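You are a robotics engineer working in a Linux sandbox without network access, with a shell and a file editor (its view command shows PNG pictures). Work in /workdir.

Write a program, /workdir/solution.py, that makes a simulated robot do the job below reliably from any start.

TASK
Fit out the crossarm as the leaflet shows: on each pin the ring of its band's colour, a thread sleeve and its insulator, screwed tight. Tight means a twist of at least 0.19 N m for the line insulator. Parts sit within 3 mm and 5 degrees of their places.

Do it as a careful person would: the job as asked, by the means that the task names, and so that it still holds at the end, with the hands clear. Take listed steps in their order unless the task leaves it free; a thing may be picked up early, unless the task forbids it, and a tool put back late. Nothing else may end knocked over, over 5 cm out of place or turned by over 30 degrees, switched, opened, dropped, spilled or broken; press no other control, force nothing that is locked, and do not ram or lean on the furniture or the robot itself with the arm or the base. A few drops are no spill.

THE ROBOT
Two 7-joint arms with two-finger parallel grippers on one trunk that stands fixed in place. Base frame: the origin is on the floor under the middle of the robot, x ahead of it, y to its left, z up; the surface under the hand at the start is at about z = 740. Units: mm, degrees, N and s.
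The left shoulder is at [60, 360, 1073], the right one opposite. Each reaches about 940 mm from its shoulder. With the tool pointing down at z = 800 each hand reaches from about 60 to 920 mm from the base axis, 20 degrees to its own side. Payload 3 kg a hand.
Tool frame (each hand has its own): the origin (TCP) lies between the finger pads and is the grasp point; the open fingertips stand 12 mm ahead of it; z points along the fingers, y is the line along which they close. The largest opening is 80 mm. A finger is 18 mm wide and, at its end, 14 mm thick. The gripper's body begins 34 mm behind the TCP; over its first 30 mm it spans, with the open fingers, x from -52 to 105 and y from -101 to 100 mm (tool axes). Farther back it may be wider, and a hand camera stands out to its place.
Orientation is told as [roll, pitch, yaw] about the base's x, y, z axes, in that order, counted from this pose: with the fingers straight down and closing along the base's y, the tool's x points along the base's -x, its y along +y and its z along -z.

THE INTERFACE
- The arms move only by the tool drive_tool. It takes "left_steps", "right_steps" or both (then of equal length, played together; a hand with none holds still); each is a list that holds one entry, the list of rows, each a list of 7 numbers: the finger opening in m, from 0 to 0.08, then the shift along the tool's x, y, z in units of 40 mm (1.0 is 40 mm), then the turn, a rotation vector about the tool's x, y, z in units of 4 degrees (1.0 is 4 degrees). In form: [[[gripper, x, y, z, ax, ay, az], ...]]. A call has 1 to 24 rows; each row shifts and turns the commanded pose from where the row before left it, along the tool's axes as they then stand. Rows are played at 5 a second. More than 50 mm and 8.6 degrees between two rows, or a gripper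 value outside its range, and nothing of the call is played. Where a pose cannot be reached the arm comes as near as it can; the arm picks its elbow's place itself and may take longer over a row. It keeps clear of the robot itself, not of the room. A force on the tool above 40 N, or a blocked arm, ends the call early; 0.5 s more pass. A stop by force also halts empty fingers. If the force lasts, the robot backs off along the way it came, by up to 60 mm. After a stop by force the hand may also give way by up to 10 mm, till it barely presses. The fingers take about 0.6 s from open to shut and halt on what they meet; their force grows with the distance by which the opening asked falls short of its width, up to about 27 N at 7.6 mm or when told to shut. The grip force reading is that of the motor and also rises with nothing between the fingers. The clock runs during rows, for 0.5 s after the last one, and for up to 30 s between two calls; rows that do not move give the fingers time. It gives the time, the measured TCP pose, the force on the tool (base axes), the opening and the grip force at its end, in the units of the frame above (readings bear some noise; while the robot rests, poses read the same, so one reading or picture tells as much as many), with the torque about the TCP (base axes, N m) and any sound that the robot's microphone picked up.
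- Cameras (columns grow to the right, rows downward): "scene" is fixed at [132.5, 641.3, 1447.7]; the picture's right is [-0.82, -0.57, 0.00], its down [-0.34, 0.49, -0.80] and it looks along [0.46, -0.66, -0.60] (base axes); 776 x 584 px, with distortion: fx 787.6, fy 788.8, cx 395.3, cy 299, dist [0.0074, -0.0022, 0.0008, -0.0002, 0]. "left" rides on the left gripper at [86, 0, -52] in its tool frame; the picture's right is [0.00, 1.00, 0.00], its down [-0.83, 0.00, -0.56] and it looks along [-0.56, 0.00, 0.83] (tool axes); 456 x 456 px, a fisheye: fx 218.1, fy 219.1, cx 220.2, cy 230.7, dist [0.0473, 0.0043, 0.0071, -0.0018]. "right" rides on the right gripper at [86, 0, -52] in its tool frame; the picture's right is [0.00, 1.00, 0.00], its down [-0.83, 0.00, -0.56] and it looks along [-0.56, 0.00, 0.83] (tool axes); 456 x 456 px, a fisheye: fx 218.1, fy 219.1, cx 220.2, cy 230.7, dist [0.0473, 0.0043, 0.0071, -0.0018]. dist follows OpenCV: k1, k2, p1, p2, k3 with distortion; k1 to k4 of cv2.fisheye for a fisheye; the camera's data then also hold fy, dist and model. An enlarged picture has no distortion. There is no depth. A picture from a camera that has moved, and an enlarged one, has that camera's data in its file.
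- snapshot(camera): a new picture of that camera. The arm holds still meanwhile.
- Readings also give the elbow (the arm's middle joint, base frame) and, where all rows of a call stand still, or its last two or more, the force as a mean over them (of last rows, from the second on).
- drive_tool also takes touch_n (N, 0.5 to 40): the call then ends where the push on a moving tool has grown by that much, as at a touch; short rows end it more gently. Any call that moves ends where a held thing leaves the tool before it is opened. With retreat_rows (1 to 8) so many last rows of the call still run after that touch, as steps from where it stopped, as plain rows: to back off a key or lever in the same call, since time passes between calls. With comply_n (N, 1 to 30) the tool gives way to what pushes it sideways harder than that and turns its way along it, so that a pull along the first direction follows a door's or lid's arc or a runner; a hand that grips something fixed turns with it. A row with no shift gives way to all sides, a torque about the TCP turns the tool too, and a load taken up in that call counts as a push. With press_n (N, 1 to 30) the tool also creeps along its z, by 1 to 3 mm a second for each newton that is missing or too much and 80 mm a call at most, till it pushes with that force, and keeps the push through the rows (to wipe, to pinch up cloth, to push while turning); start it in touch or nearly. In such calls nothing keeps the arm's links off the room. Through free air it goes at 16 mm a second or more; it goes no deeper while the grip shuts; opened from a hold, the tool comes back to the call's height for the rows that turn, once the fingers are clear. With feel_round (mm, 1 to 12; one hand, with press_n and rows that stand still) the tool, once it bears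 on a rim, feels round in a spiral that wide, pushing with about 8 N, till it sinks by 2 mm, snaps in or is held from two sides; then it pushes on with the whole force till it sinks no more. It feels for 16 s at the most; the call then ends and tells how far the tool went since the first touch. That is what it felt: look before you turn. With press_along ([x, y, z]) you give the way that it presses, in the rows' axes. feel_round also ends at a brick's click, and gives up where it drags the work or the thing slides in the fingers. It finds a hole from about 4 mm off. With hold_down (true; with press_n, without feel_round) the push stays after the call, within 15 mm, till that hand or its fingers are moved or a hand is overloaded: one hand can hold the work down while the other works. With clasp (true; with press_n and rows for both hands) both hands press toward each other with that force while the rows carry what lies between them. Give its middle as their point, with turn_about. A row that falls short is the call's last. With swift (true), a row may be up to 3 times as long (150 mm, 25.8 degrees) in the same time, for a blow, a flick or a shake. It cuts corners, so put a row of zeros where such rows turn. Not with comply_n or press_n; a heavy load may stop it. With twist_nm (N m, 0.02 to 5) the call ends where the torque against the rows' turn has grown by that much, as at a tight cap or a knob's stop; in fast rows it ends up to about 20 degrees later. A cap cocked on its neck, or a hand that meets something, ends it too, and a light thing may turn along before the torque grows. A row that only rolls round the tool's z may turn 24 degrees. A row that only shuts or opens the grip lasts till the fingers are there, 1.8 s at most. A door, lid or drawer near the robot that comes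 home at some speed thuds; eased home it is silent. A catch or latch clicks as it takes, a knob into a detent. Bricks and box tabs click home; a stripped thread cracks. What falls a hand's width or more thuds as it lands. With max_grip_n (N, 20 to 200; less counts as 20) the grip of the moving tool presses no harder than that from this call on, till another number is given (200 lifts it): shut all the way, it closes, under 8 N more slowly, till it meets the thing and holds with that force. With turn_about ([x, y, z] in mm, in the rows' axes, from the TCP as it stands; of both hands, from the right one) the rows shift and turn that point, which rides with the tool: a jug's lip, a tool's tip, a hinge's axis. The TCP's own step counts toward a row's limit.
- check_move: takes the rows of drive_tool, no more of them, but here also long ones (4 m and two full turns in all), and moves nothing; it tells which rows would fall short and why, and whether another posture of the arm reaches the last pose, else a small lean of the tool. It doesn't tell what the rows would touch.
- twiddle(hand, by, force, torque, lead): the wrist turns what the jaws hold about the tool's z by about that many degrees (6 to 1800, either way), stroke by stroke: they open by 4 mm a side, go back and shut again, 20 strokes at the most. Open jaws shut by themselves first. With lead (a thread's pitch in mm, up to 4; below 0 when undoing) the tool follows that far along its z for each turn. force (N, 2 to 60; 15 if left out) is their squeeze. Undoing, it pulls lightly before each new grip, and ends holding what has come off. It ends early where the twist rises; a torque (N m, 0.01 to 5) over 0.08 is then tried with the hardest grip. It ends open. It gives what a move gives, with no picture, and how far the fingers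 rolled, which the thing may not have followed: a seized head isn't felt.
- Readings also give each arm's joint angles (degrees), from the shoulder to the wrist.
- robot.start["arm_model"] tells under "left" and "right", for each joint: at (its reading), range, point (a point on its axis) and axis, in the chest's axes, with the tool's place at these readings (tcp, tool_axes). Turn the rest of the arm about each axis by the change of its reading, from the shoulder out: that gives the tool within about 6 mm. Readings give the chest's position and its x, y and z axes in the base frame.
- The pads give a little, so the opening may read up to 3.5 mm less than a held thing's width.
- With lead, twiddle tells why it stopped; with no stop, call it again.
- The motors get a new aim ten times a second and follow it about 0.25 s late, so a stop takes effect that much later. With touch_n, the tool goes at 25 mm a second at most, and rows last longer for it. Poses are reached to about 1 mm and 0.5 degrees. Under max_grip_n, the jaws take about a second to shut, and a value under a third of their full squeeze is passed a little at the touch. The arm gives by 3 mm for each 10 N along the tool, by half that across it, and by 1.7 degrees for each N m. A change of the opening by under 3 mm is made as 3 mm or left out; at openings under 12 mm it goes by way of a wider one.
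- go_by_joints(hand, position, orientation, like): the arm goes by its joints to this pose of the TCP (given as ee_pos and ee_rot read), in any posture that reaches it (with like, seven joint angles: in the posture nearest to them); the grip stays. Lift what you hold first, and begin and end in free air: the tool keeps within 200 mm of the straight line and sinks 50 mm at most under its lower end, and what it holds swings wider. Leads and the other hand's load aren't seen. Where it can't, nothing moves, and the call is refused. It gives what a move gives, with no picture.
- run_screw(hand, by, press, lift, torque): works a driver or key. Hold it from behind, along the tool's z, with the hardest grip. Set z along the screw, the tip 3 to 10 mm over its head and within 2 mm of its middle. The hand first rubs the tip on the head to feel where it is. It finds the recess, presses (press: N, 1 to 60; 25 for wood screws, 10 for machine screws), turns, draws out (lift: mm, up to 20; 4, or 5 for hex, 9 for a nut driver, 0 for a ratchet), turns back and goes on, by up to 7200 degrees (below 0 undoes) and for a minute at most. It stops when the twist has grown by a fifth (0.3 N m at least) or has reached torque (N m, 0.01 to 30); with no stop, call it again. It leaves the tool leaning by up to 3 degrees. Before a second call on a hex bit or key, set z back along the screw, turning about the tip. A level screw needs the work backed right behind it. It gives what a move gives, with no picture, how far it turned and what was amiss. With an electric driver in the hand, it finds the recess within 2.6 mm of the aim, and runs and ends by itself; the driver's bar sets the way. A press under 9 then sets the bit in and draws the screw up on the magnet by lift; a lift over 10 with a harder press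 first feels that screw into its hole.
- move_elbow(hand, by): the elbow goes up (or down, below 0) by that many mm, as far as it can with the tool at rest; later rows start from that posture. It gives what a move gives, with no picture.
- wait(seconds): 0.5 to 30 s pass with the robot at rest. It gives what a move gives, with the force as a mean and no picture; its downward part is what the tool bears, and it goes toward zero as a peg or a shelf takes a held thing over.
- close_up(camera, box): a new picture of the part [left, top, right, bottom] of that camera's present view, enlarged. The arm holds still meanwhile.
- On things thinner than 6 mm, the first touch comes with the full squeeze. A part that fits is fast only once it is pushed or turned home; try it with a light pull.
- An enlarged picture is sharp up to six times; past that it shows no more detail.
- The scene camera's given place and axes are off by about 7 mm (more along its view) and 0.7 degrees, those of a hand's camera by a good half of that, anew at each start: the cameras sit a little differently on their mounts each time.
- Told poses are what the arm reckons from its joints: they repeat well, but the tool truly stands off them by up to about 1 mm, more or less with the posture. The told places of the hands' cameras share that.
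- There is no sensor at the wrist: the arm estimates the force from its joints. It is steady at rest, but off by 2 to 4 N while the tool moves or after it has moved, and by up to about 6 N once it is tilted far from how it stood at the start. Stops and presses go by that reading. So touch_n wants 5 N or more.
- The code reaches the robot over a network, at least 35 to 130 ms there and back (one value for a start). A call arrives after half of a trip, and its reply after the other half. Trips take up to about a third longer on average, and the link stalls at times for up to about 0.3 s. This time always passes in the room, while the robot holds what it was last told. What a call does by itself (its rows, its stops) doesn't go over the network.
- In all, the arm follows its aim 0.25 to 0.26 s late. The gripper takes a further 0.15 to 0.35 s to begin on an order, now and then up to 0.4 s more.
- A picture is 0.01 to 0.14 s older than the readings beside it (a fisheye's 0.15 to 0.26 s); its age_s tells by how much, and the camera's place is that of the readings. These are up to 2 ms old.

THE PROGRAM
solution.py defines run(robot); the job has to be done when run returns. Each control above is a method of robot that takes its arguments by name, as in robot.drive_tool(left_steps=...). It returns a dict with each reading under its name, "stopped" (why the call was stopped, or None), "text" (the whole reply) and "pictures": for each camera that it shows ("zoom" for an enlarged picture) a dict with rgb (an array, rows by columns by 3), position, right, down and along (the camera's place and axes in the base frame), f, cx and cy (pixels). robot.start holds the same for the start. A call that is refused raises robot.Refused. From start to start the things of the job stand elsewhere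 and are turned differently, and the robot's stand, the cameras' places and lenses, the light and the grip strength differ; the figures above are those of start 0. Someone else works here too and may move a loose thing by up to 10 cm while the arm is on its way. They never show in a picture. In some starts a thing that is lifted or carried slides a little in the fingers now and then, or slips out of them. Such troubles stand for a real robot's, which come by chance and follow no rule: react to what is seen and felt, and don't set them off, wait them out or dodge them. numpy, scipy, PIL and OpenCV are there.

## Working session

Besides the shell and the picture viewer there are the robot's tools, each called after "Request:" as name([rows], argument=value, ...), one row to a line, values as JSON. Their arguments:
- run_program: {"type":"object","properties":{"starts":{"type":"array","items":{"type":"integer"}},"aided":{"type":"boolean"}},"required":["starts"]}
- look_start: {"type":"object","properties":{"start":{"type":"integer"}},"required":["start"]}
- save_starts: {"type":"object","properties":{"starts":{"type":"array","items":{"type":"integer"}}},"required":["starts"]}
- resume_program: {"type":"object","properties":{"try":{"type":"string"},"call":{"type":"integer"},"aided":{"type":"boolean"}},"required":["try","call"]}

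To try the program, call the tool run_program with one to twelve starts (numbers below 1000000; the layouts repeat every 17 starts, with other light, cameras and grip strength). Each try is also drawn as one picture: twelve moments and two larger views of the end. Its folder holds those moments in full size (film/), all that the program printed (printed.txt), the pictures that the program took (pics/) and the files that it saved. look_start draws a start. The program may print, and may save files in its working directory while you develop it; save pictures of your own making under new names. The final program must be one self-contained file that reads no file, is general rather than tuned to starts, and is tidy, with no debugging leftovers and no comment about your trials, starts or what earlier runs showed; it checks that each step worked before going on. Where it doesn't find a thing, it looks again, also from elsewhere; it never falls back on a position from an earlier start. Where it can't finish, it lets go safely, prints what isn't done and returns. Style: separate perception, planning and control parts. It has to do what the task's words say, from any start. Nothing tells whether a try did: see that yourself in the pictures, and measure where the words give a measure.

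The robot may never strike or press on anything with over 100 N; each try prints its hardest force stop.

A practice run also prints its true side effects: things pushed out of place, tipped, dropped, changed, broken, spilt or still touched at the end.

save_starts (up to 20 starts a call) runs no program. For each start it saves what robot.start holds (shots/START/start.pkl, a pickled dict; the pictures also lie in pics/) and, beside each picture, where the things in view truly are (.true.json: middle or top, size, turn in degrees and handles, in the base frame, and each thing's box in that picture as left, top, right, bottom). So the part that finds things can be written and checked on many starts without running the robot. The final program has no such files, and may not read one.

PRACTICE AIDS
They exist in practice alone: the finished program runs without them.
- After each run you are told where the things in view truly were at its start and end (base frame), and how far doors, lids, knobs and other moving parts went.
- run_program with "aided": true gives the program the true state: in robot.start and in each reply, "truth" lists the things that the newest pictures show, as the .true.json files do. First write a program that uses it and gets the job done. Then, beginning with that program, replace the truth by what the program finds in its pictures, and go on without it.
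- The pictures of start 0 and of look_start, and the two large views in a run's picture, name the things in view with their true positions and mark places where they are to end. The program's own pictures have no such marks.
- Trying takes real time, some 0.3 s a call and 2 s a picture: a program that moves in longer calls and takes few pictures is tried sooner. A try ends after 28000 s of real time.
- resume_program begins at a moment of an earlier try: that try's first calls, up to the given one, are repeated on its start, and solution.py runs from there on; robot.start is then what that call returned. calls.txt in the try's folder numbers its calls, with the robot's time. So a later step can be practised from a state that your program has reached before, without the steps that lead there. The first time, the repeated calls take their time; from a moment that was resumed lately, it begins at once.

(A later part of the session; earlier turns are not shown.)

```bash
cd /workdir/dev; cat src/d_plan.py
```

```text
# ============================================================================
# Planning
# ============================================================================

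SIDE = {"left": 1, "right": -1}
SHOULDER = {hand: np.array([60.0, 360.0 * side, 1073.0]) for hand, side in SIDE.items()}
WRIST_BEHIND, WRIST_ASIDE, WRIST_RADIUS = 207.0, 88.0, 62.0
WRIST_REACH, REACH_COSTS = (200, 290, 665, 700), (6, 0, 0, 2)
PARKING_PLACE = {hand: np.array([450.0, 540.0 * side, 1100.0]) for hand, side in SIDE.items()}
COLUMN_CLEARANCE, PARKED_CLEARANCE = 220.0, 300.0   # of a hand's flange from either arm's foot, and from the other hand
ROLL_MIDDLE, ROLL_HALF_RANGE = 45.0, 145.0

# The first height is preferred: a sleeve is best held below its top rim, which can catch on a pad.
GRIP_HEIGHTS = {"ring": (8,), "sleeve": (17.5, 30), "insulator": (67,)}
STRAIGHT_SIDE = {"ring": (4, 12), "sleeve": (4, 25), "insulator": (63, 70)}     # heights at which pads hold
PITCHES = (0, 10, -10, 20, -20, 30, -30, 40, 50)
RELEASE_Z = {"ring": PIN_STEP - 15, "sleeve": SEAT_Z["sleeve"], "insulator": SEAT_Z["insulator"] + THREAD_LENGTH}
ABOVE_PIN = PIN_TOP + 14
ABOVE_PARTS = TABLE_Z + HEIGHT["insulator"] + 12


def tool_pose(point, yaw, lean=np.zeros(3)):
    """The tool pointing down, turned by yaw, then leaned by a level rotation vector."""
    return Pose(np.array(point, float),
                Rotation.from_rotvec(lean, degrees=True).as_matrix() @ turn(UP, yaw) @ TOOL_DOWN)


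def pitched(pose, degrees):
    """The tool swung about the line on which it closes; above 0 its camera rises."""
    return Pose(pose.origin, pose.axes @ turn([0, 1, 0], degrees))


def middle_yaw(hand, point):
    """The yaw at which the wrist's last joint is in the middle of its range."""
    return bearing(point - SHOULDER[hand]) - SIDE[hand] * ROLL_MIDDLE


def lean_and_yaw(hand, pose):
    lean = shortest_turn(-UP, pose.axis)
    middle = middle_yaw(hand, pose.origin)
    yaw = middle + wrap(bearing(-lean.T @ pose.axes[:, 0]) - middle)
    return Rotation.from_matrix(lean).as_rotvec(degrees=True), yaw


def swing(hand, start, goal, roll=None):
    """Lean and yaw at both ends of a move, so that the wrist rolls the way round that its joint allows."""
    (lean0, yaw0), (lean1, yaw1) = lean_and_yaw(hand, start), lean_and_yaw(hand, goal)
    if roll is not None:
        by_joint = bearing(start.origin - SHOULDER[hand]) + SIDE[hand] * roll
        yaw0 = by_joint + wrap(yaw0 - by_joint)
    if abs(wrap(yaw1 - yaw0)) < 5:
        yaw1 = yaw0 + wrap(yaw1 - yaw0)
    return np.r_[lean0, yaw0], np.r_[lean1, yaw1]


def between(start, goal, angles, shares):
    """Poses at these shares of the way from start to goal; angles is their swing."""
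    turns = [angles[0] + share * (angles[1] - angles[0]) for share in shares]
    return [tool_pose(start.origin + share * (goal.origin - start.origin), turned[3], turned[:3])
            for share, turned in zip(shares, turns)]


def wrist_of(hand, pose):
    flange = pose.origin - WRIST_BEHIND * pose.axis
    inward = SHOULDER[hand] - flange
    return flange + WRIST_ASIDE * unit(inward - (inward @ pose.axis) * pose.axis)


def crowds_robot(hand, pose):
    x, y, _ = pose.origin - WRIST_BEHIND * pose.axis
    keep_off = [(shoulder, COLUMN_CLEARANCE) for shoulder in SHOULDER.values()]
    keep_off += [(place, PARKED_CLEARANCE) for other, place in PARKING_PLACE.items() if other != hand]
    return any(np.hypot(x - place[0], y - place[1]) < clearance for place, clearance in keep_off)


def strain(hand, pose):
    """A cost that grows as a pose nears the arm's limits, and is infinite beyond them."""
    stretch = np.linalg.norm(wrist_of(hand, pose) - SHOULDER[hand])
    if not WRIST_REACH[0] < stretch < WRIST_REACH[-1] or crowds_robot(hand, pose):
        return np.inf
    lean, yaw = lean_and_yaw(hand, pose)
    roll, lean = abs(yaw - middle_yaw(hand, pose.origin)) / ROLL_HALF_RANGE, np.linalg.norm(lean)
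    if roll > 1 or lean > 100:
        return np.inf
    return roll ** 4 + roll / 4 + lean / 15 + (lean / 45) ** 2 + np.interp(stretch, WRIST_REACH, REACH_COSTS)


def box_surface(low, high, spacing):
    counts = np.ceil((np.array(high) - low) / spacing).astype(int) + 1
    points = np.stack(np.meshgrid(*map(np.linspace, low, high, counts)), -1).reshape(-1, 3)
    return points[np.any(np.isclose(points, low) | np.isclose(points, high), axis=1)]


@lru_cache(maxsize=None)
def hand_points(opening, spacing=8):
    return np.vstack([box_surface(*box, spacing) for box in BODY_BOXES + finger_boxes(opening)])


WRIST_POINTS = lathe([(WRIST_RADIUS * np.cos(a), -WRIST_RADIUS * np.sin(a)) for a in np.linspace(0, 1.5, 9)], 30)


def arm_points(hand, pose, opening):
    """Points on the hand, the wrist and the end of the forearm."""
    wrist = wrist_of(hand, pose)
    joints = [wrist + along * unit(SHOULDER[hand] - wrist) for along in (0, 70, 140)]
    return np.vstack([pose.apply(hand_points(round(opening)))] + [WRIST_POINTS + joint for joint in joints])


class Terrain:
    """The top of all that is on the table, as a map of heights."""
    CORNER, CELL, CELLS = np.array([100.0, -800.0]), 1.25, np.array([800, 1280])
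    MARGIN_COSTS = ((20, 0.0), (12.5, 0.7), (7.5, 2.0), (5, 4.0), (2.5, 10.0))

    def __init__(self, pieces):
        self.heights = np.full(self.CELLS, TABLE_Z, np.float32)
        for piece in sorted(pieces, key=lambda piece: piece[:, 2].max()):
            footprint = cv2.convexHull(self._cells(piece)[:, ::-1].copy())
            cv2.fillConvexPoly(self.heights, footprint, float(piece[:, 2].max()))
        self._grown = {}

    def _cells(self, points):
        return np.clip(np.round((points[:, :2] - self.CORNER) / self.CELL), 0, self.CELLS - 1).astype(np.int32)

    def headroom(self, points, margin):
        """How far the points stay above everything that lies within the margin beside them."""
        if margin not in self._grown:
            size = 2 * int(margin / self.CELL) + 1
            self._grown[margin] = cv2.dilate(self.heights, np.ones((size, size), np.uint8))
        return (points[:, 2] - self._grown[margin][tuple(self._cells(points).T)]).min()

    def tightness(self, points):
        """A cost that grows as the points come near to things, and is infinite where they touch."""
        return next((cost for margin, cost in self.MARGIN_COSTS if self.headroom(points, margin) > 3), np.inf)

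    @cached_property
    def _distances(self):
        return cv2.distanceTransform((self.heights <= TABLE_Z).astype(np.uint8), cv2.DIST_L2, 5) * self.CELL

    def room(self, points):
        """How far the points stay from everything, as seen from above."""
        return self._distances[tuple(self._cells(points).T)].min()

    def open_spots(self, bar):
        """Places between the robot and the crossarm; those with most room and near the middle first."""
        spots = level_grid(np.arange(370, bar.origin[0] - 60, 10.0), np.arange(-400, 401, 10.0), TABLE_Z)
        score = np.minimum(self._distances[tuple(self._cells(spots.reshape(-1, 3)).T)], 150).reshape(spots.shape[:2])
        score = (score > 55) * (score + 100 - 0.3 * np.abs(spots[..., 1]))
        found = []
        while len(found) < 8 and score.max() > 0:
            found.append(spots[np.unravel_index(score.argmax(), score.shape)])
            score[np.linalg.norm(spots - found[-1], axis=-1) < 70] = 0
        return found


def over(start, goal, height):
    """Up to a height, across, and down to the goal."""
    height = max(height, goal.origin[2])
    return ([start.at_height(height)] * bool(start.origin[2] < height - 3) + [goal.at_height(height)]
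            + [goal] * bool(goal.origin[2] < height - 1))


def route(hand, start, goal, opening, terrain, held=None):
    """The poses through which the tool gets to a goal, over whatever is in the way. A held part may swing down."""
    height = goal.origin[2]
    for pose in between(start, goal, swing(hand, start, goal), np.linspace(0, 1, 25)):
        points = arm_points(hand, pose, opening)
        if held:
            hanging = np.vstack(SHAPE[held.kind]) + pose.origin - np.linalg.norm(held.pose.origin) * UP
            points = np.vstack([points, hanging, pose.apply(np.vstack(held.pieces()))])
        spare = min(terrain.headroom(points, 12.5) - 12, points[:, 2].min() - ABOVE_PARTS)
        height = max(height, pose.origin[2] - spare)
    return over(start, goal, height)


@dataclass(eq=False)
class Move:
    """A way for one hand to take a part and to let it go: on a pin, or else on the table."""
    hand: str
    part: Part
    grip: Pose
    opening: float
    cost: float = 0.0
    release: Pose = None
    pin: Pin = None

    @cached_property
    def held(self):
        """The part in the tool's frame."""
        return replace(self.part, pose=self.grip.inverse() @ self.part.pose)

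    @property
    def by_its_ends(self):
        return abs(self.held.pose.axis[1]) > 0.7

    @property
    def width(self):
        return (HEIGHT if self.by_its_ends else GRIP_WIDTH)[self.part.kind]

    @property
    def manner(self):
        """Moves of the same manner can let the part go in the same ways."""
        return self.hand, *np.round(self.held.pose.axis, 1), *np.round(self.held.middle)

    @property
    def target(self):
        """The part's pose where it is let go."""
        return self.release @ self.held.pose

    @property
    def above_part(self):
        return self.grip.at_height(max(ABOVE_PARTS + 20, self.grip.origin[2] + 40))

    @property
    def rise(self):
        """How far above its target the part is brought before it is lowered."""
        return UP * (ABOVE_PIN - RELEASE_Z[self.part.kind] if self.pin else ABOVE_PARTS - TABLE_Z)

    def is_like(self, other):
        return type(self) is type(other) and self.hand == other.hand and all(
            np.linalg.norm(one.origin - two.origin) < 15 and angle_apart(one, two) < 8
            for one, two in ((self.grip, other.grip), (self.release, other.release)))

    def course(self, start, terrain):
        """All poses that the tool goes through."""
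        return (route(self.hand, start, self.above_part, self.opening, terrain) + [self.grip]
                + route(self.hand, self.grip, self.release.shifted(self.rise), self.width, terrain, self.held)
                + [self.release])


class Drag(Move):
    """A way to draw a part along the table, with a fingertip on its top."""

    def course(self, start, terrain):
        return route(self.hand, start, self.above_part, self.opening, terrain) + [self.grip, self.release]


class Raising(Move):
    """A way to stand a heavy part up with its foot on the table, so that it cannot swing in the fingers."""

    @cached_property
    def arc(self):
        rim = self.part.pose.apply(lathe(PROFILE[self.part.kind][0][:1]))
        pivot, axis = rim[rim[:, 2].argmin()], self.part.pose.axis
        poses = []
        for angle in np.linspace(0, angle_between(axis, UP), 7)[1:]:
            motion = Pose(pivot, turn(unit(np.cross(axis, UP)), angle)) @ Pose(-pivot)
            lowest = motion.apply(np.vstack(self.part.pieces()))[:, 2].min()
            poses.append((motion @ self.grip).shifted((TABLE_Z + 1.5 - lowest) * UP))
        return poses

    def course(self, start, terrain):
        return route(self.hand, start, self.above_part, self.opening, terrain) + [self.grip, *self.arc]


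def by_cost(moves):
    return sorted((move for move in moves if move.cost < np.inf), key=lambda move: move.cost)


def touches_body(held):
    points = np.vstack(held.pieces())
    return any(np.all((points > np.subtract(low, 3)) & (points < np.add(high, 3)), axis=1).any()
               for low, high in BODY_BOXES)


def above_table(pose):
    """The tool raised, if need be, till its fingertips clear the table."""
    fingertips = pose.apply([(x, 0, FINGER_TIP) for x in (-9, 9)])[:, 2].min()
    return pose.shifted(UP * max(TABLE_Z + 3.5 - fingertips, 0))


def effort(move, pose, terrain):
    """The cost of lowering the hand to a pose from above."""
    if terrain.headroom(pose.apply(hand_points(round(move.opening), 30)), 2.5) <= 3:
        return np.inf
    cost = max(strain(move.hand, pose), strain(move.hand, pose.shifted(110 * UP)))
    return cost if cost == np.inf else cost + terrain.tightness(arm_points(move.hand, pose, move.opening))


def opening_for(width):
    return max(width + 16, 1.45 * width)


def grips(part):
    """The usual grips on a part, as (the tool's pose, its opening, a cost)."""
    along, width = bearing(part.pose.axis), GRIP_WIDTH[part.kind]
    yaws = (along, along + 180) if part.lies else np.arange(0, 360, 15)
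    places = [(height, yaw, width, 2 * rank) for rank, height in enumerate(GRIP_HEIGHTS[part.kind]) for yaw in yaws]
    if part.lies and part.kind != "insulator":
        places += [(HEIGHT[part.kind] / 2, along + side, HEIGHT[part.kind], 3) for side in (-90, 90)]
    for (height, yaw, width, cost), pitch in itertools.product(places, PITCHES):
        pose = pitched(tool_pose(part.pose.apply([0, 0, height]), yaw), pitch)
        yield above_table(pose.shifted(at_height(pose.axis, 0) * (0 if part.lies else -12))), opening_for(width), cost


def spread(count, *ranges):
    """So many sets of values, spread evenly over their ranges."""
    return qmc.scale(qmc.Halton(len(ranges), scramble=False).random(count), *zip(*ranges))


def cramped_grips(part):
    """Grips for tight places: leaned any way, barely opened, and with the tips or the edges of the pads."""
    low, high = STRAIGHT_SIDE[part.kind]
    ranges = (0.1, 55), (-360, 360), (low, 2 * high - low), (-6, 6), (0, 12)
    for lean, toward, height, across, deep in spread(3000, *ranges):
        pointing = turn(heading(toward), lean) @ -UP
        closing = unit(np.cross(pointing, part.pose.axis)) * np.copysign(1, toward)
        pose = Pose(part.pose.apply(UP * min(height, high)), np.c_[np.cross(closing, pointing), closing, pointing])
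        yield pose @ Pose(np.array([across, 0, -min(deep, 9)])), GRIP_WIDTH[part.kind] + 8, 4 + deep / 8


def grasps(part, terrain, hands=HANDS, cramped=True):
    """All ways to take a part from the table, the easiest first."""
    def feasible(options):
        moves = (Move(hand, part, *option) for option in options for hand in hands)
        moves = by_cost(replace(move, cost=move.cost + effort(move, move.grip, terrain)) for move in moves)
        return [move for move in moves if not touches_body(move.held)]

    found = feasible(grips(part))
    if cramped and (not found or found[0].cost > 10):
        found += feasible(cramped_grips(part))[:10]
    return by_cost(found)


def grasp_on_pin(hand, pin, kind, height):
    """The way to take hold of a part whose foot is at this height on a pin: from straight above."""
    part = Part(pin.colour_for(kind), Pose(at_height(pin.place(hand), height)))
    grip = tool_pose(part.pose.apply(UP * GRIP_HEIGHTS[kind][0]), middle_yaw(hand, part.middle))
    return Move(hand, part, grip, opening_for(GRIP_WIDTH[kind]))


def ways_out(part, terrain):
    """The shifts by which a part can slide without rolling away, the most promising first."""
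    def promise(shift):
        can_be_taken = bool(grasps(replace(part, pose=part.pose.shifted(shift)), terrain, cramped=False))
        return can_be_taken, min(terrain.room(outline + shift), 20) - shift[0] / 5 + np.linalg.norm(shift) / 25

    along = bearing(part.pose.axis)
    directions = along + np.array([0, -14, 14, 180, 166, 194]) if part.lies else range(0, 360, 30)
    outline = np.vstack(part.pieces()) * [1, 1, 0]
    now = terrain.room(outline)
    shifts = [length * heading(direction) for direction in directions for length in (25, 50)]
    shifts = [shift for shift in shifts
              if min(terrain.room(outline + share * shift) for share in (0.25, 0.5, 0.75, 1)) >= min(now, 2)]
    return sorted(shifts, key=promise, reverse=True)


def drags(bench, part):
    """Ways to draw a part out of a tight place, the easiest first."""
    terrain, points = Terrain(bench.pieces(part)), np.vstack(part.pieces())
    top = points[points[:, 2] > points[:, 2].max() - 0.3].mean(0)
    touches = []
    for lean, toward, yaw, across, finger in spread(1200, (0, 20), (0, 360), (0, 360), (-5, 5), (-1.5, 1.5)):
        pose, opening = tool_pose(top, yaw, lean * heading(toward)), 80 * abs(round(finger))
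        pose = pose @ Pose(np.array([across, 47 * round(finger), -FINGER_TIP]))
        moves = (Drag(hand, part, pose, opening, lean / 4 + abs(across) / 4 + opening / 20) for hand in HANDS)
        touches += [replace(move, cost=move.cost + effort(move, pose, terrain)) for move in moves]
    for shift in ways_out(part, terrain):
        found = by_cost(replace(move, release=move.grip.shifted(shift), cost=move.cost + max(
            effort(move, move.grip.shifted(share * shift), terrain) for share in (0.25, 0.5, 0.75, 1)))
            for move in by_cost(touches)[:60])
        if found:
            return found
    return []


def all_round(pose, point):
    """The pose turned about the upright through a point, in steps."""
    return [Pose(point, turn(UP, yaw)) @ pose.shifted(-point) for yaw in range(0, 360, 15)]


def releases_on_pin(move, pin):
    if move.by_its_ends or move.hand not in pin.seen_by:
        return []
    foot = at_height(pin.place(move.hand), RELEASE_Z[move.part.kind])
    return [(pose, 0) for pose in all_round(Pose(foot) @ move.held.pose.inverse(), foot)]


def releases_on_table(move, spot):
    """The tool's poses at which its part stands or lies at a spot, or nearly so, each with a cost."""
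    found = []
    for pitch in range(-40, 56, 5):
        pose = pitched(tool_pose(np.zeros(3), 0), pitch)
        part = replace(move.held, pose=pose @ move.held.pose)
        tilt = angle_between(part.pose.axis, UP)
        askew = min(abs(tilt - resting_tilt) for resting_tilt in RESTING_TILTS[part.kind])
        if askew < 12:
            lowest = at_height(part.middle, np.vstack(part.pieces())[:, 2].min())
            cost = askew / 3 + 3 * (tilt > 45) + 30 * (tilt > 135)
            found += [(turned, cost) for turned in all_round(above_table(pose.shifted(spot - lowest)), spot)]
    return found


def with_releases(moves, releases, terrain, pin=None):
    """The moves, each continued to the best few of the poses that releases(move) gives."""
    best, found = {}, []
    for move in moves:
        if move.manner not in best:
            costs = [(cost + effort(move, pose, terrain), pose) for pose, cost in releases(move)]
            best[move.manner] = sorted(costs, key=lambda option: option[0])[:6]
        found += [replace(move, cost=move.cost + cost, release=pose, pin=pin) for cost, pose in best[move.manner]]
    return by_cost(found)


def settled(move):
    """The part as it comes to rest when a move lets it go on the table."""
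    part = replace(move.part, pose=move.target)
    tilt = min(RESTING_TILTS[part.kind], key=lambda tilt: abs(tilt - angle_between(part.pose.axis, UP)))
    return replace(part, pose=resting(part.kind, part.middle, tilt, bearing(part.pose.axis)))


def raisings(bench, part):
    terrain, found = Terrain(bench.pieces(part)), []
    for grasp in grasps(part, terrain, cramped=False):
        move = Raising(grasp.hand, part, grasp.grip, grasp.opening)
        move.release = move.arc[-1]
        move.cost = grasp.cost + max(effort(move, pose, terrain) for pose in move.arc)
        if all(terrain.headroom(pose.apply(np.vstack(move.held.pieces())), 5) > 0 for pose in move.arc[1:]):
            found.append(move)
    return by_cost(found)


def direct_moves(bench, part, pin):
    """Moves that take a part onto its pin, or that stand it up if it is an insulator that lies."""
    if part.lies and part.kind == "insulator":
        return raisings(bench, part)
    moves = grasps(part, Terrain(bench.pieces(part)), list(pin.seen_by))
    return with_releases(moves, lambda move: releases_on_pin(move, pin), Terrain(bench.pieces(part, pin)), pin)


def moves_aside(bench, part, pin=None):
    """Moves that take a part to an open spot; with a pin, such that it can go on toward that pin from there."""
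    terrain = Terrain(bench.pieces(part))
    moves, rest = grasps(part, terrain), replace(bench, parts=[other for other in bench.parts if other is not part])
    for spot in Terrain(bench.pieces()).open_spots(bench.bar) if pin is None else terrain.open_spots(bench.bar):
        found, onward = with_releases(moves, lambda move: releases_on_table(move, spot), terrain), {}
        for move in found if pin else ():
            lie = tuple(np.round(move.target.axis * 3))
            if lie not in onward:
                onward[lie] = min((on.cost for on in direct_moves(rest, settled(move), pin)), default=np.inf)
            move.cost += onward[lie]
        if by_cost(found):
            return by_cost(found)
    return []


def neighbours(bench, place, but):
    """The loose parts that the hand could meet while it works at a place, the nearest first."""
    apart = {part: np.linalg.norm((part.middle - place)[:2]) for part in bench.parts if part is not but}
    return sorted((part for part in apart if apart[part] < 190), key=apart.get)


def ease_of_taking(part, pieces):
    return min((move.cost for move in grasps(part, Terrain(pieces), cramped=False)), default=np.inf)


def hemmed_in_by(bench, pin, part):
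    """A loose part that would be hard to take once this part is on the pin; or None."""
    later = replace(pin, mounted=pin.mounted + [part.kind]).pieces()
    for other in neighbours(bench, pin.place(), part):
        pieces = bench.pieces(part, other)
        if ease_of_taking(other, pieces + later) > max(ease_of_taking(other, pieces) + 3, 10):
            return other
    return None


def candidates(bench, pin, kind):
    """The loose parts that suit a pin. Like parts go to their pins in the order in which they stand."""
    colour, along = pin.colour_for(kind), bench.bar.axes[:, 0]
    waiting = [other for other in bench.pins if other.colour_for(kind) == colour and kind not in other.done]
    parts = sorted((part for part in bench.parts if part.colour == colour), key=lambda part: part.middle @ along)
    if len(parts) == len(waiting):
        return np.roll(parts, -waiting.index(pin)).tolist()
    return sorted(parts, key=lambda part: np.linalg.norm(part.middle - pin.place()))


def plans(bench, part, pin):
    """Lists of moves that bring a part nearer to its pin, the most direct list first."""
    direct = direct_moves(bench, part, pin)
    in_the_way = hemmed_in_by(bench, pin, part) if direct else None
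    if in_the_way:
        yield moves_aside(bench, in_the_way)
    yield [move for move in direct if move.cost < 14]
    yield by_cost(direct + moves_aside(bench, part, pin))
    yield moves_aside(bench, part)
    yield drags(bench, part)
    blockers = neighbours(bench, part.middle, part)
    for blocker in sorted(blockers, key=lambda other: ease_of_taking(part, bench.pieces(part, other)) == np.inf):
        yield moves_aside(bench, blocker)


def look_poses(hand, part, near, terrain):
    """Poses from which a hand sees a part well, those most like the pose near first.

    A part that lies is best seen from the side of one of its ends.
    """
    top, found = at_height(part.middle, TABLE_Z + 130 + HEIGHT[part.kind] / 2), []
    for yaw, pitch in itertools.product(range(0, 360, 30), (0, 15, -15, 30)):
        pose = pitched(tool_pose(top - 60 * part.lies * heading(yaw), yaw), pitch)
        pose = pose.shifted(UP * max(12 - terrain.headroom(arm_points(hand, pose, 80), 12.5), 0))
        camera = pose.apply(CAMERA_IN_TOOL)
        rim = at_height(part.middle, TABLE_Z + 4) + lathe([(RADIUS[part.kind], 0)], 12)
        rays = rim[:, None] + np.linspace(0.05, 0.8, 40)[:, None] * (camera - rim)[:, None]
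        blocked = np.mean([terrain.headroom(ray, 0) < 0 for ray in rays])
        sidelong = part.lies * ramp(abs(unit(camera - part.middle) @ part.pose.axis), 0.55, 0.2)
        found.append((strain(hand, pose) + 8 * blocked + 6 * sidelong + angle_apart(pose, near) / 90
                      + (pose.origin[2] - top[2]) / 60, pose))
    return [pose for cost, pose in sorted(found, key=lambda option: option[0]) if cost < np.inf]
```

```bash
cd /workdir/dev; cat src/e_control.py
```

```text
# ============================================================================
# Control
# ============================================================================

class Trouble(Exception):
    """A step did not go as it should."""


class Link:
    """The connection to the robot, with its latest readings."""

    def __init__(self, robot):
        self.robot, self.readings = robot, robot.start

    def call(self, control, **arguments):
        try:
            reply = getattr(self.robot, control)(**arguments)
        except self.robot.Refused as refusal:
            raise Trouble(f"{control} was refused: {refusal}")
        if "left_ee_pos" in reply:
            self.readings = reply
        return reply


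def shares_of_way(size, ease):
    """Shares from just after 0 to 1, at most 1 / size apart; with ease, they start and end slowly."""
    for count in itertools.count(max(1, int(np.ceil(size)))):
        steps = np.minimum(np.minimum(np.arange(count) + 1, count - np.arange(count)), 3 if ease else 1)
        if steps.max() * size <= 1.001 * steps.sum():
            return np.cumsum(steps) / steps.sum()


class Arm:
    """One arm with its gripper and camera."""
    ROWS_PER_CALL, ROW_SHIFT, ROW_TURN = 24, 45.0, 8.0
    LIGHT_GRIP_N, FULL_GRIP_N = 20, 200
    ROCKS = ((1, 24), (1, -24), (0, 10), (0, -10), (2, 30))     # the tool's axis and the angle about it

    def __init__(self, link, hand):
        self.link, self.hand = link, hand
        self.aim, self.aim_weight = self.pose, 3
        self.opening, self.shaken = 80.0, False
        picture = link.readings["pictures"][hand]
        first = View(picture, self.pose, self.width)
        self.lens, self.camera_in_tool = picture, self.pose.inverse() @ first.told
        self.mount, self.table_colour = np.zeros(6), first.table_colour

    # ---- readings

    def _read(self, name):
        return np.array(self.link.readings[f"{self.hand}_{name}"], float)

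    @property
    def pose(self):
        return Pose(self._read("ee_pos"),
                    Rotation.from_euler("xyz", self._read("ee_rot"), degrees=True).as_matrix() @ TOOL_DOWN)

    @property
    def width(self):
        return float(self._read("grip_width"))

    @property
    def joints(self):
        return self._read("joint angles")

    @property
    def twisted(self):
        """Whether the elbow has wandered far from its usual place, or the arm has failed to follow."""
        return self.shaken or abs(self.joints[2]) > 45

    def holds(self, width):
        return self.opening == 0 and abs(self.width - width + 1) < 4

    # ---- pictures

    def wide_view(self):
        picture = self.link.call("snapshot", camera=self.hand)["pictures"][self.hand]
        view = View(picture, self.pose, self.width, self.mount)
        self.table_colour = view.table_colour
        return view

    def close_view(self, points, margin):
        """An enlarged picture that shows these points with so many mm around them."""
        camera = self.pose @ self.camera_in_tool
        now = dict(self.lens, position=camera.origin, **dict(zip(("right", "down", "along"), camera.axes.T)))
        wide = View(now, mount=self.mount, table_colour=self.table_colour)
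        pixels = wide.project(points)
        low, high = pixels.min(0), pixels.max(0)
        half = (high - low).max() / 2 + margin * wide.pixels_per_mm(np.mean(points, 0))
        half = np.clip(half, wide.size[0] / 12, wide.size[0] / 3)
        middle = np.clip((low + high) / 2, half, wide.size - half)
        box = [int(edge) for edge in (*(middle - half), *(middle + half))]
        picture = self.link.call("close_up", camera=self.hand, box=box)["pictures"]["zoom"]
        return View(picture, self.pose, self.width, self.mount, self.table_colour)

    # ---- motion

    def _way(self, goals, shift, turn_by, ease=False):
        """Poses from the aim through the goals, each within this shift and turn of the one before."""
        way, roll = [self.aim], self.joints[6]
        for goal in goals:
            angles = swing(self.hand, way[-1], goal, roll)
            change = angles[1] - angles[0]
            size = max(np.linalg.norm(goal.origin - way[-1].origin) / shift,
                       (abs(change[3]) + np.linalg.norm(change[:3])) / turn_by)
            way += between(way[-1], goal, angles, shares_of_way(size, ease))
            roll += SIDE[self.hand] * change[3]
        return way

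    def _row(self, start, goal):
        step = start.inverse() @ goal
        return [float(value) for value in (self.opening / 1000, *step.origin / 40,
                                           *Rotation.from_matrix(step.axes).as_rotvec(degrees=True) / 4)]

    def drive(self, rows, **options):
        return self.link.call("drive_tool", **{f"{self.hand}_steps": [rows]}, **options)

    def still_rows(self, count):
        return [self._row(self.aim, self.aim)] * count

    def lose_aim(self):
        """After a call that moved the commanded pose by itself, start from the measured one."""
        self.aim, self.aim_weight = self.pose, 1

    def _track_aim(self):
        """The commanded pose isn't told, so it is averaged from the poses reached in free air."""
        shift = self.pose.origin - self.aim.origin
        roll = Rotation.from_matrix(self.pose.axes @ self.aim.axes.T).as_rotvec()
        if np.linalg.norm(shift) > 2.5 or np.degrees(np.linalg.norm(roll)) > 1.2:
            return self.lose_aim()
        self.aim_weight = min(self.aim_weight + 1, 5)
        self.aim = Pose(self.aim.origin + shift / self.aim_weight,
                        Rotation.from_rotvec(roll / self.aim_weight).as_matrix() @ self.aim.axes)

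    def _follow(self, way, **options):
        """Drive along poses that start at the aim. Returns why it was stopped, if it was."""
        for first in range(0, len(way) - 1, self.ROWS_PER_CALL):
            poses = way[first:first + self.ROWS_PER_CALL + 1]
            reply = self.drive([self._row(*pair) for pair in zip(poses, poses[1:])], **options)
            if reply["stopped"]:
                self.lose_aim()
                return reply["stopped"]
            self.aim = poses[-1]
            if "out of reach" in reply["text"]:
                self._check_arrival()
        return None

    def move(self, *goals, step=ROW_SHIFT, touch=None):
        """Go through the goals on straight lines. With touch (N), tell whether it was met."""
        options = {} if touch is None else {"touch_n": touch}
        stopped = self._follow(self._way(goals, step, self.ROW_TURN, ease=touch is None), **options)
        if stopped and touch is not None and "force" in stopped:
            return True
        if stopped:
            raise Trouble(stopped.split(";")[0])
        if np.linalg.norm(self.pose.origin - self.aim.origin) > 4:
            self.drive(self.still_rows(3))
        self._check_arrival()
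        self._track_aim()
        return False

    def _check_arrival(self):
        missed, askew = np.linalg.norm(self.pose.origin - self.aim.origin), angle_apart(self.pose, self.aim)
        if missed > 8 or askew > 4:
            self.shaken = True
            self.lose_aim()
            raise Trouble(f"the {self.hand} arm fell short by {missed:.0f} mm and {askew:.0f} degrees")

    def can_follow(self, goals):
        """Whether the arm would get through these poses."""
        way = self._way(goals, 400, 50)[:self.ROWS_PER_CALL + 1]
        rows = [self._row(*pair) for pair in zip(way, way[1:])]
        text = self.link.call("check_move", **{f"{self.hand}_steps": [rows]})["text"]
        DBG("check", len(rows), text[:230]) if "fall short" in text else None
        return "would fall short" not in text

    def settle(self, goal, within=0.45):
        """Nudge the tool till it is measured over the goal; friction holds it back a little."""
        for _ in range(4):
            miss = at_height(goal.origin - self.pose.origin, 0)
            if np.linalg.norm(miss) < within:
                return
            self.drive([self._row(self.aim, self.aim.shifted(0.7 * miss))] + self.still_rows(1))
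            self.aim = self.aim.shifted(0.7 * miss)

    def straighten(self, position, posture):
        """Go by the joints to a place in free air, pointing down, in that posture."""
        self.link.call("go_by_joints", hand=self.hand, position=[float(value) for value in position],
                       orientation=[0, 0, 0], like=list(posture))
        self.shaken = False
        self.lose_aim()

    def _press_down(self, rows, force, **options):
        self.drive(rows, press_n=force, press_along=[float(value) for value in -self.aim.axes[2]], **options)
        self.lose_aim()

    def feel_down(self, force):
        """From a touch on a rim, feel for the hole and push straight down till it sinks no more."""
        self._press_down(self.still_rows(4), force, feel_round=3.5)

    def wipe(self, shift, force):
        """Press down on what is just under the fingertips, and move sideways."""
        self._press_down(self.still_rows(7) + [self._row(self.aim, self.aim.shifted(shift / 12))] * 12, force)

    def draw_up(self, by, force):
        """Lift what is held till it catches, with a grip so light that it gives when it does."""
        self.drive(self.still_rows(3), max_grip_n=self.LIGHT_GRIP_N)
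        try:
            self.move(self.aim.shifted(by * UP), step=2, touch=force)
        finally:
            self.drive(self.still_rows(1), max_grip_n=self.FULL_GRIP_N)

    def twiddle(self, opening, degrees, torque):
        """Screw in what lies between the fingers. Tells whether the twist ended it."""
        self.set_opening(opening)
        reply = self.link.call("twiddle", hand=self.hand, by=degrees, torque=torque, lead=THREAD_PITCH)
        DBG("twiddle", [l for l in reply["text"].split("\n") if not l.startswith(("left", "right", "chest"))], self.pose.origin)
        self.lose_aim()
        self.opening = min(self.width, 80.0)
        return "twist" in reply["text"]

    def set_opening(self, opening):
        """Open to so many mm; 0 grips."""
        if opening != self.opening:
            self.opening = float(opening)
            self._follow([self.aim] * 2)

    def release(self, opening):
        """Open from a grip. A part that clings to one pad pulls the hand aside; then the hand is rocked free."""
        gripping = self.pose
        self.set_opening(opening)
        for axis, degrees in self.ROCKS * 2:
            rocked = gripping @ Pose(np.zeros(3), turn(np.eye(3)[axis], degrees))
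            if np.linalg.norm(self.pose.origin - gripping.origin) > 4 and rocked.axis[2] < max(gripping.axis[2], -0.9):
                DBG("clings", axis, degrees, self.pose.origin - gripping.origin)
                self._follow(self._way([rocked, gripping], self.ROW_SHIFT, 3))
```

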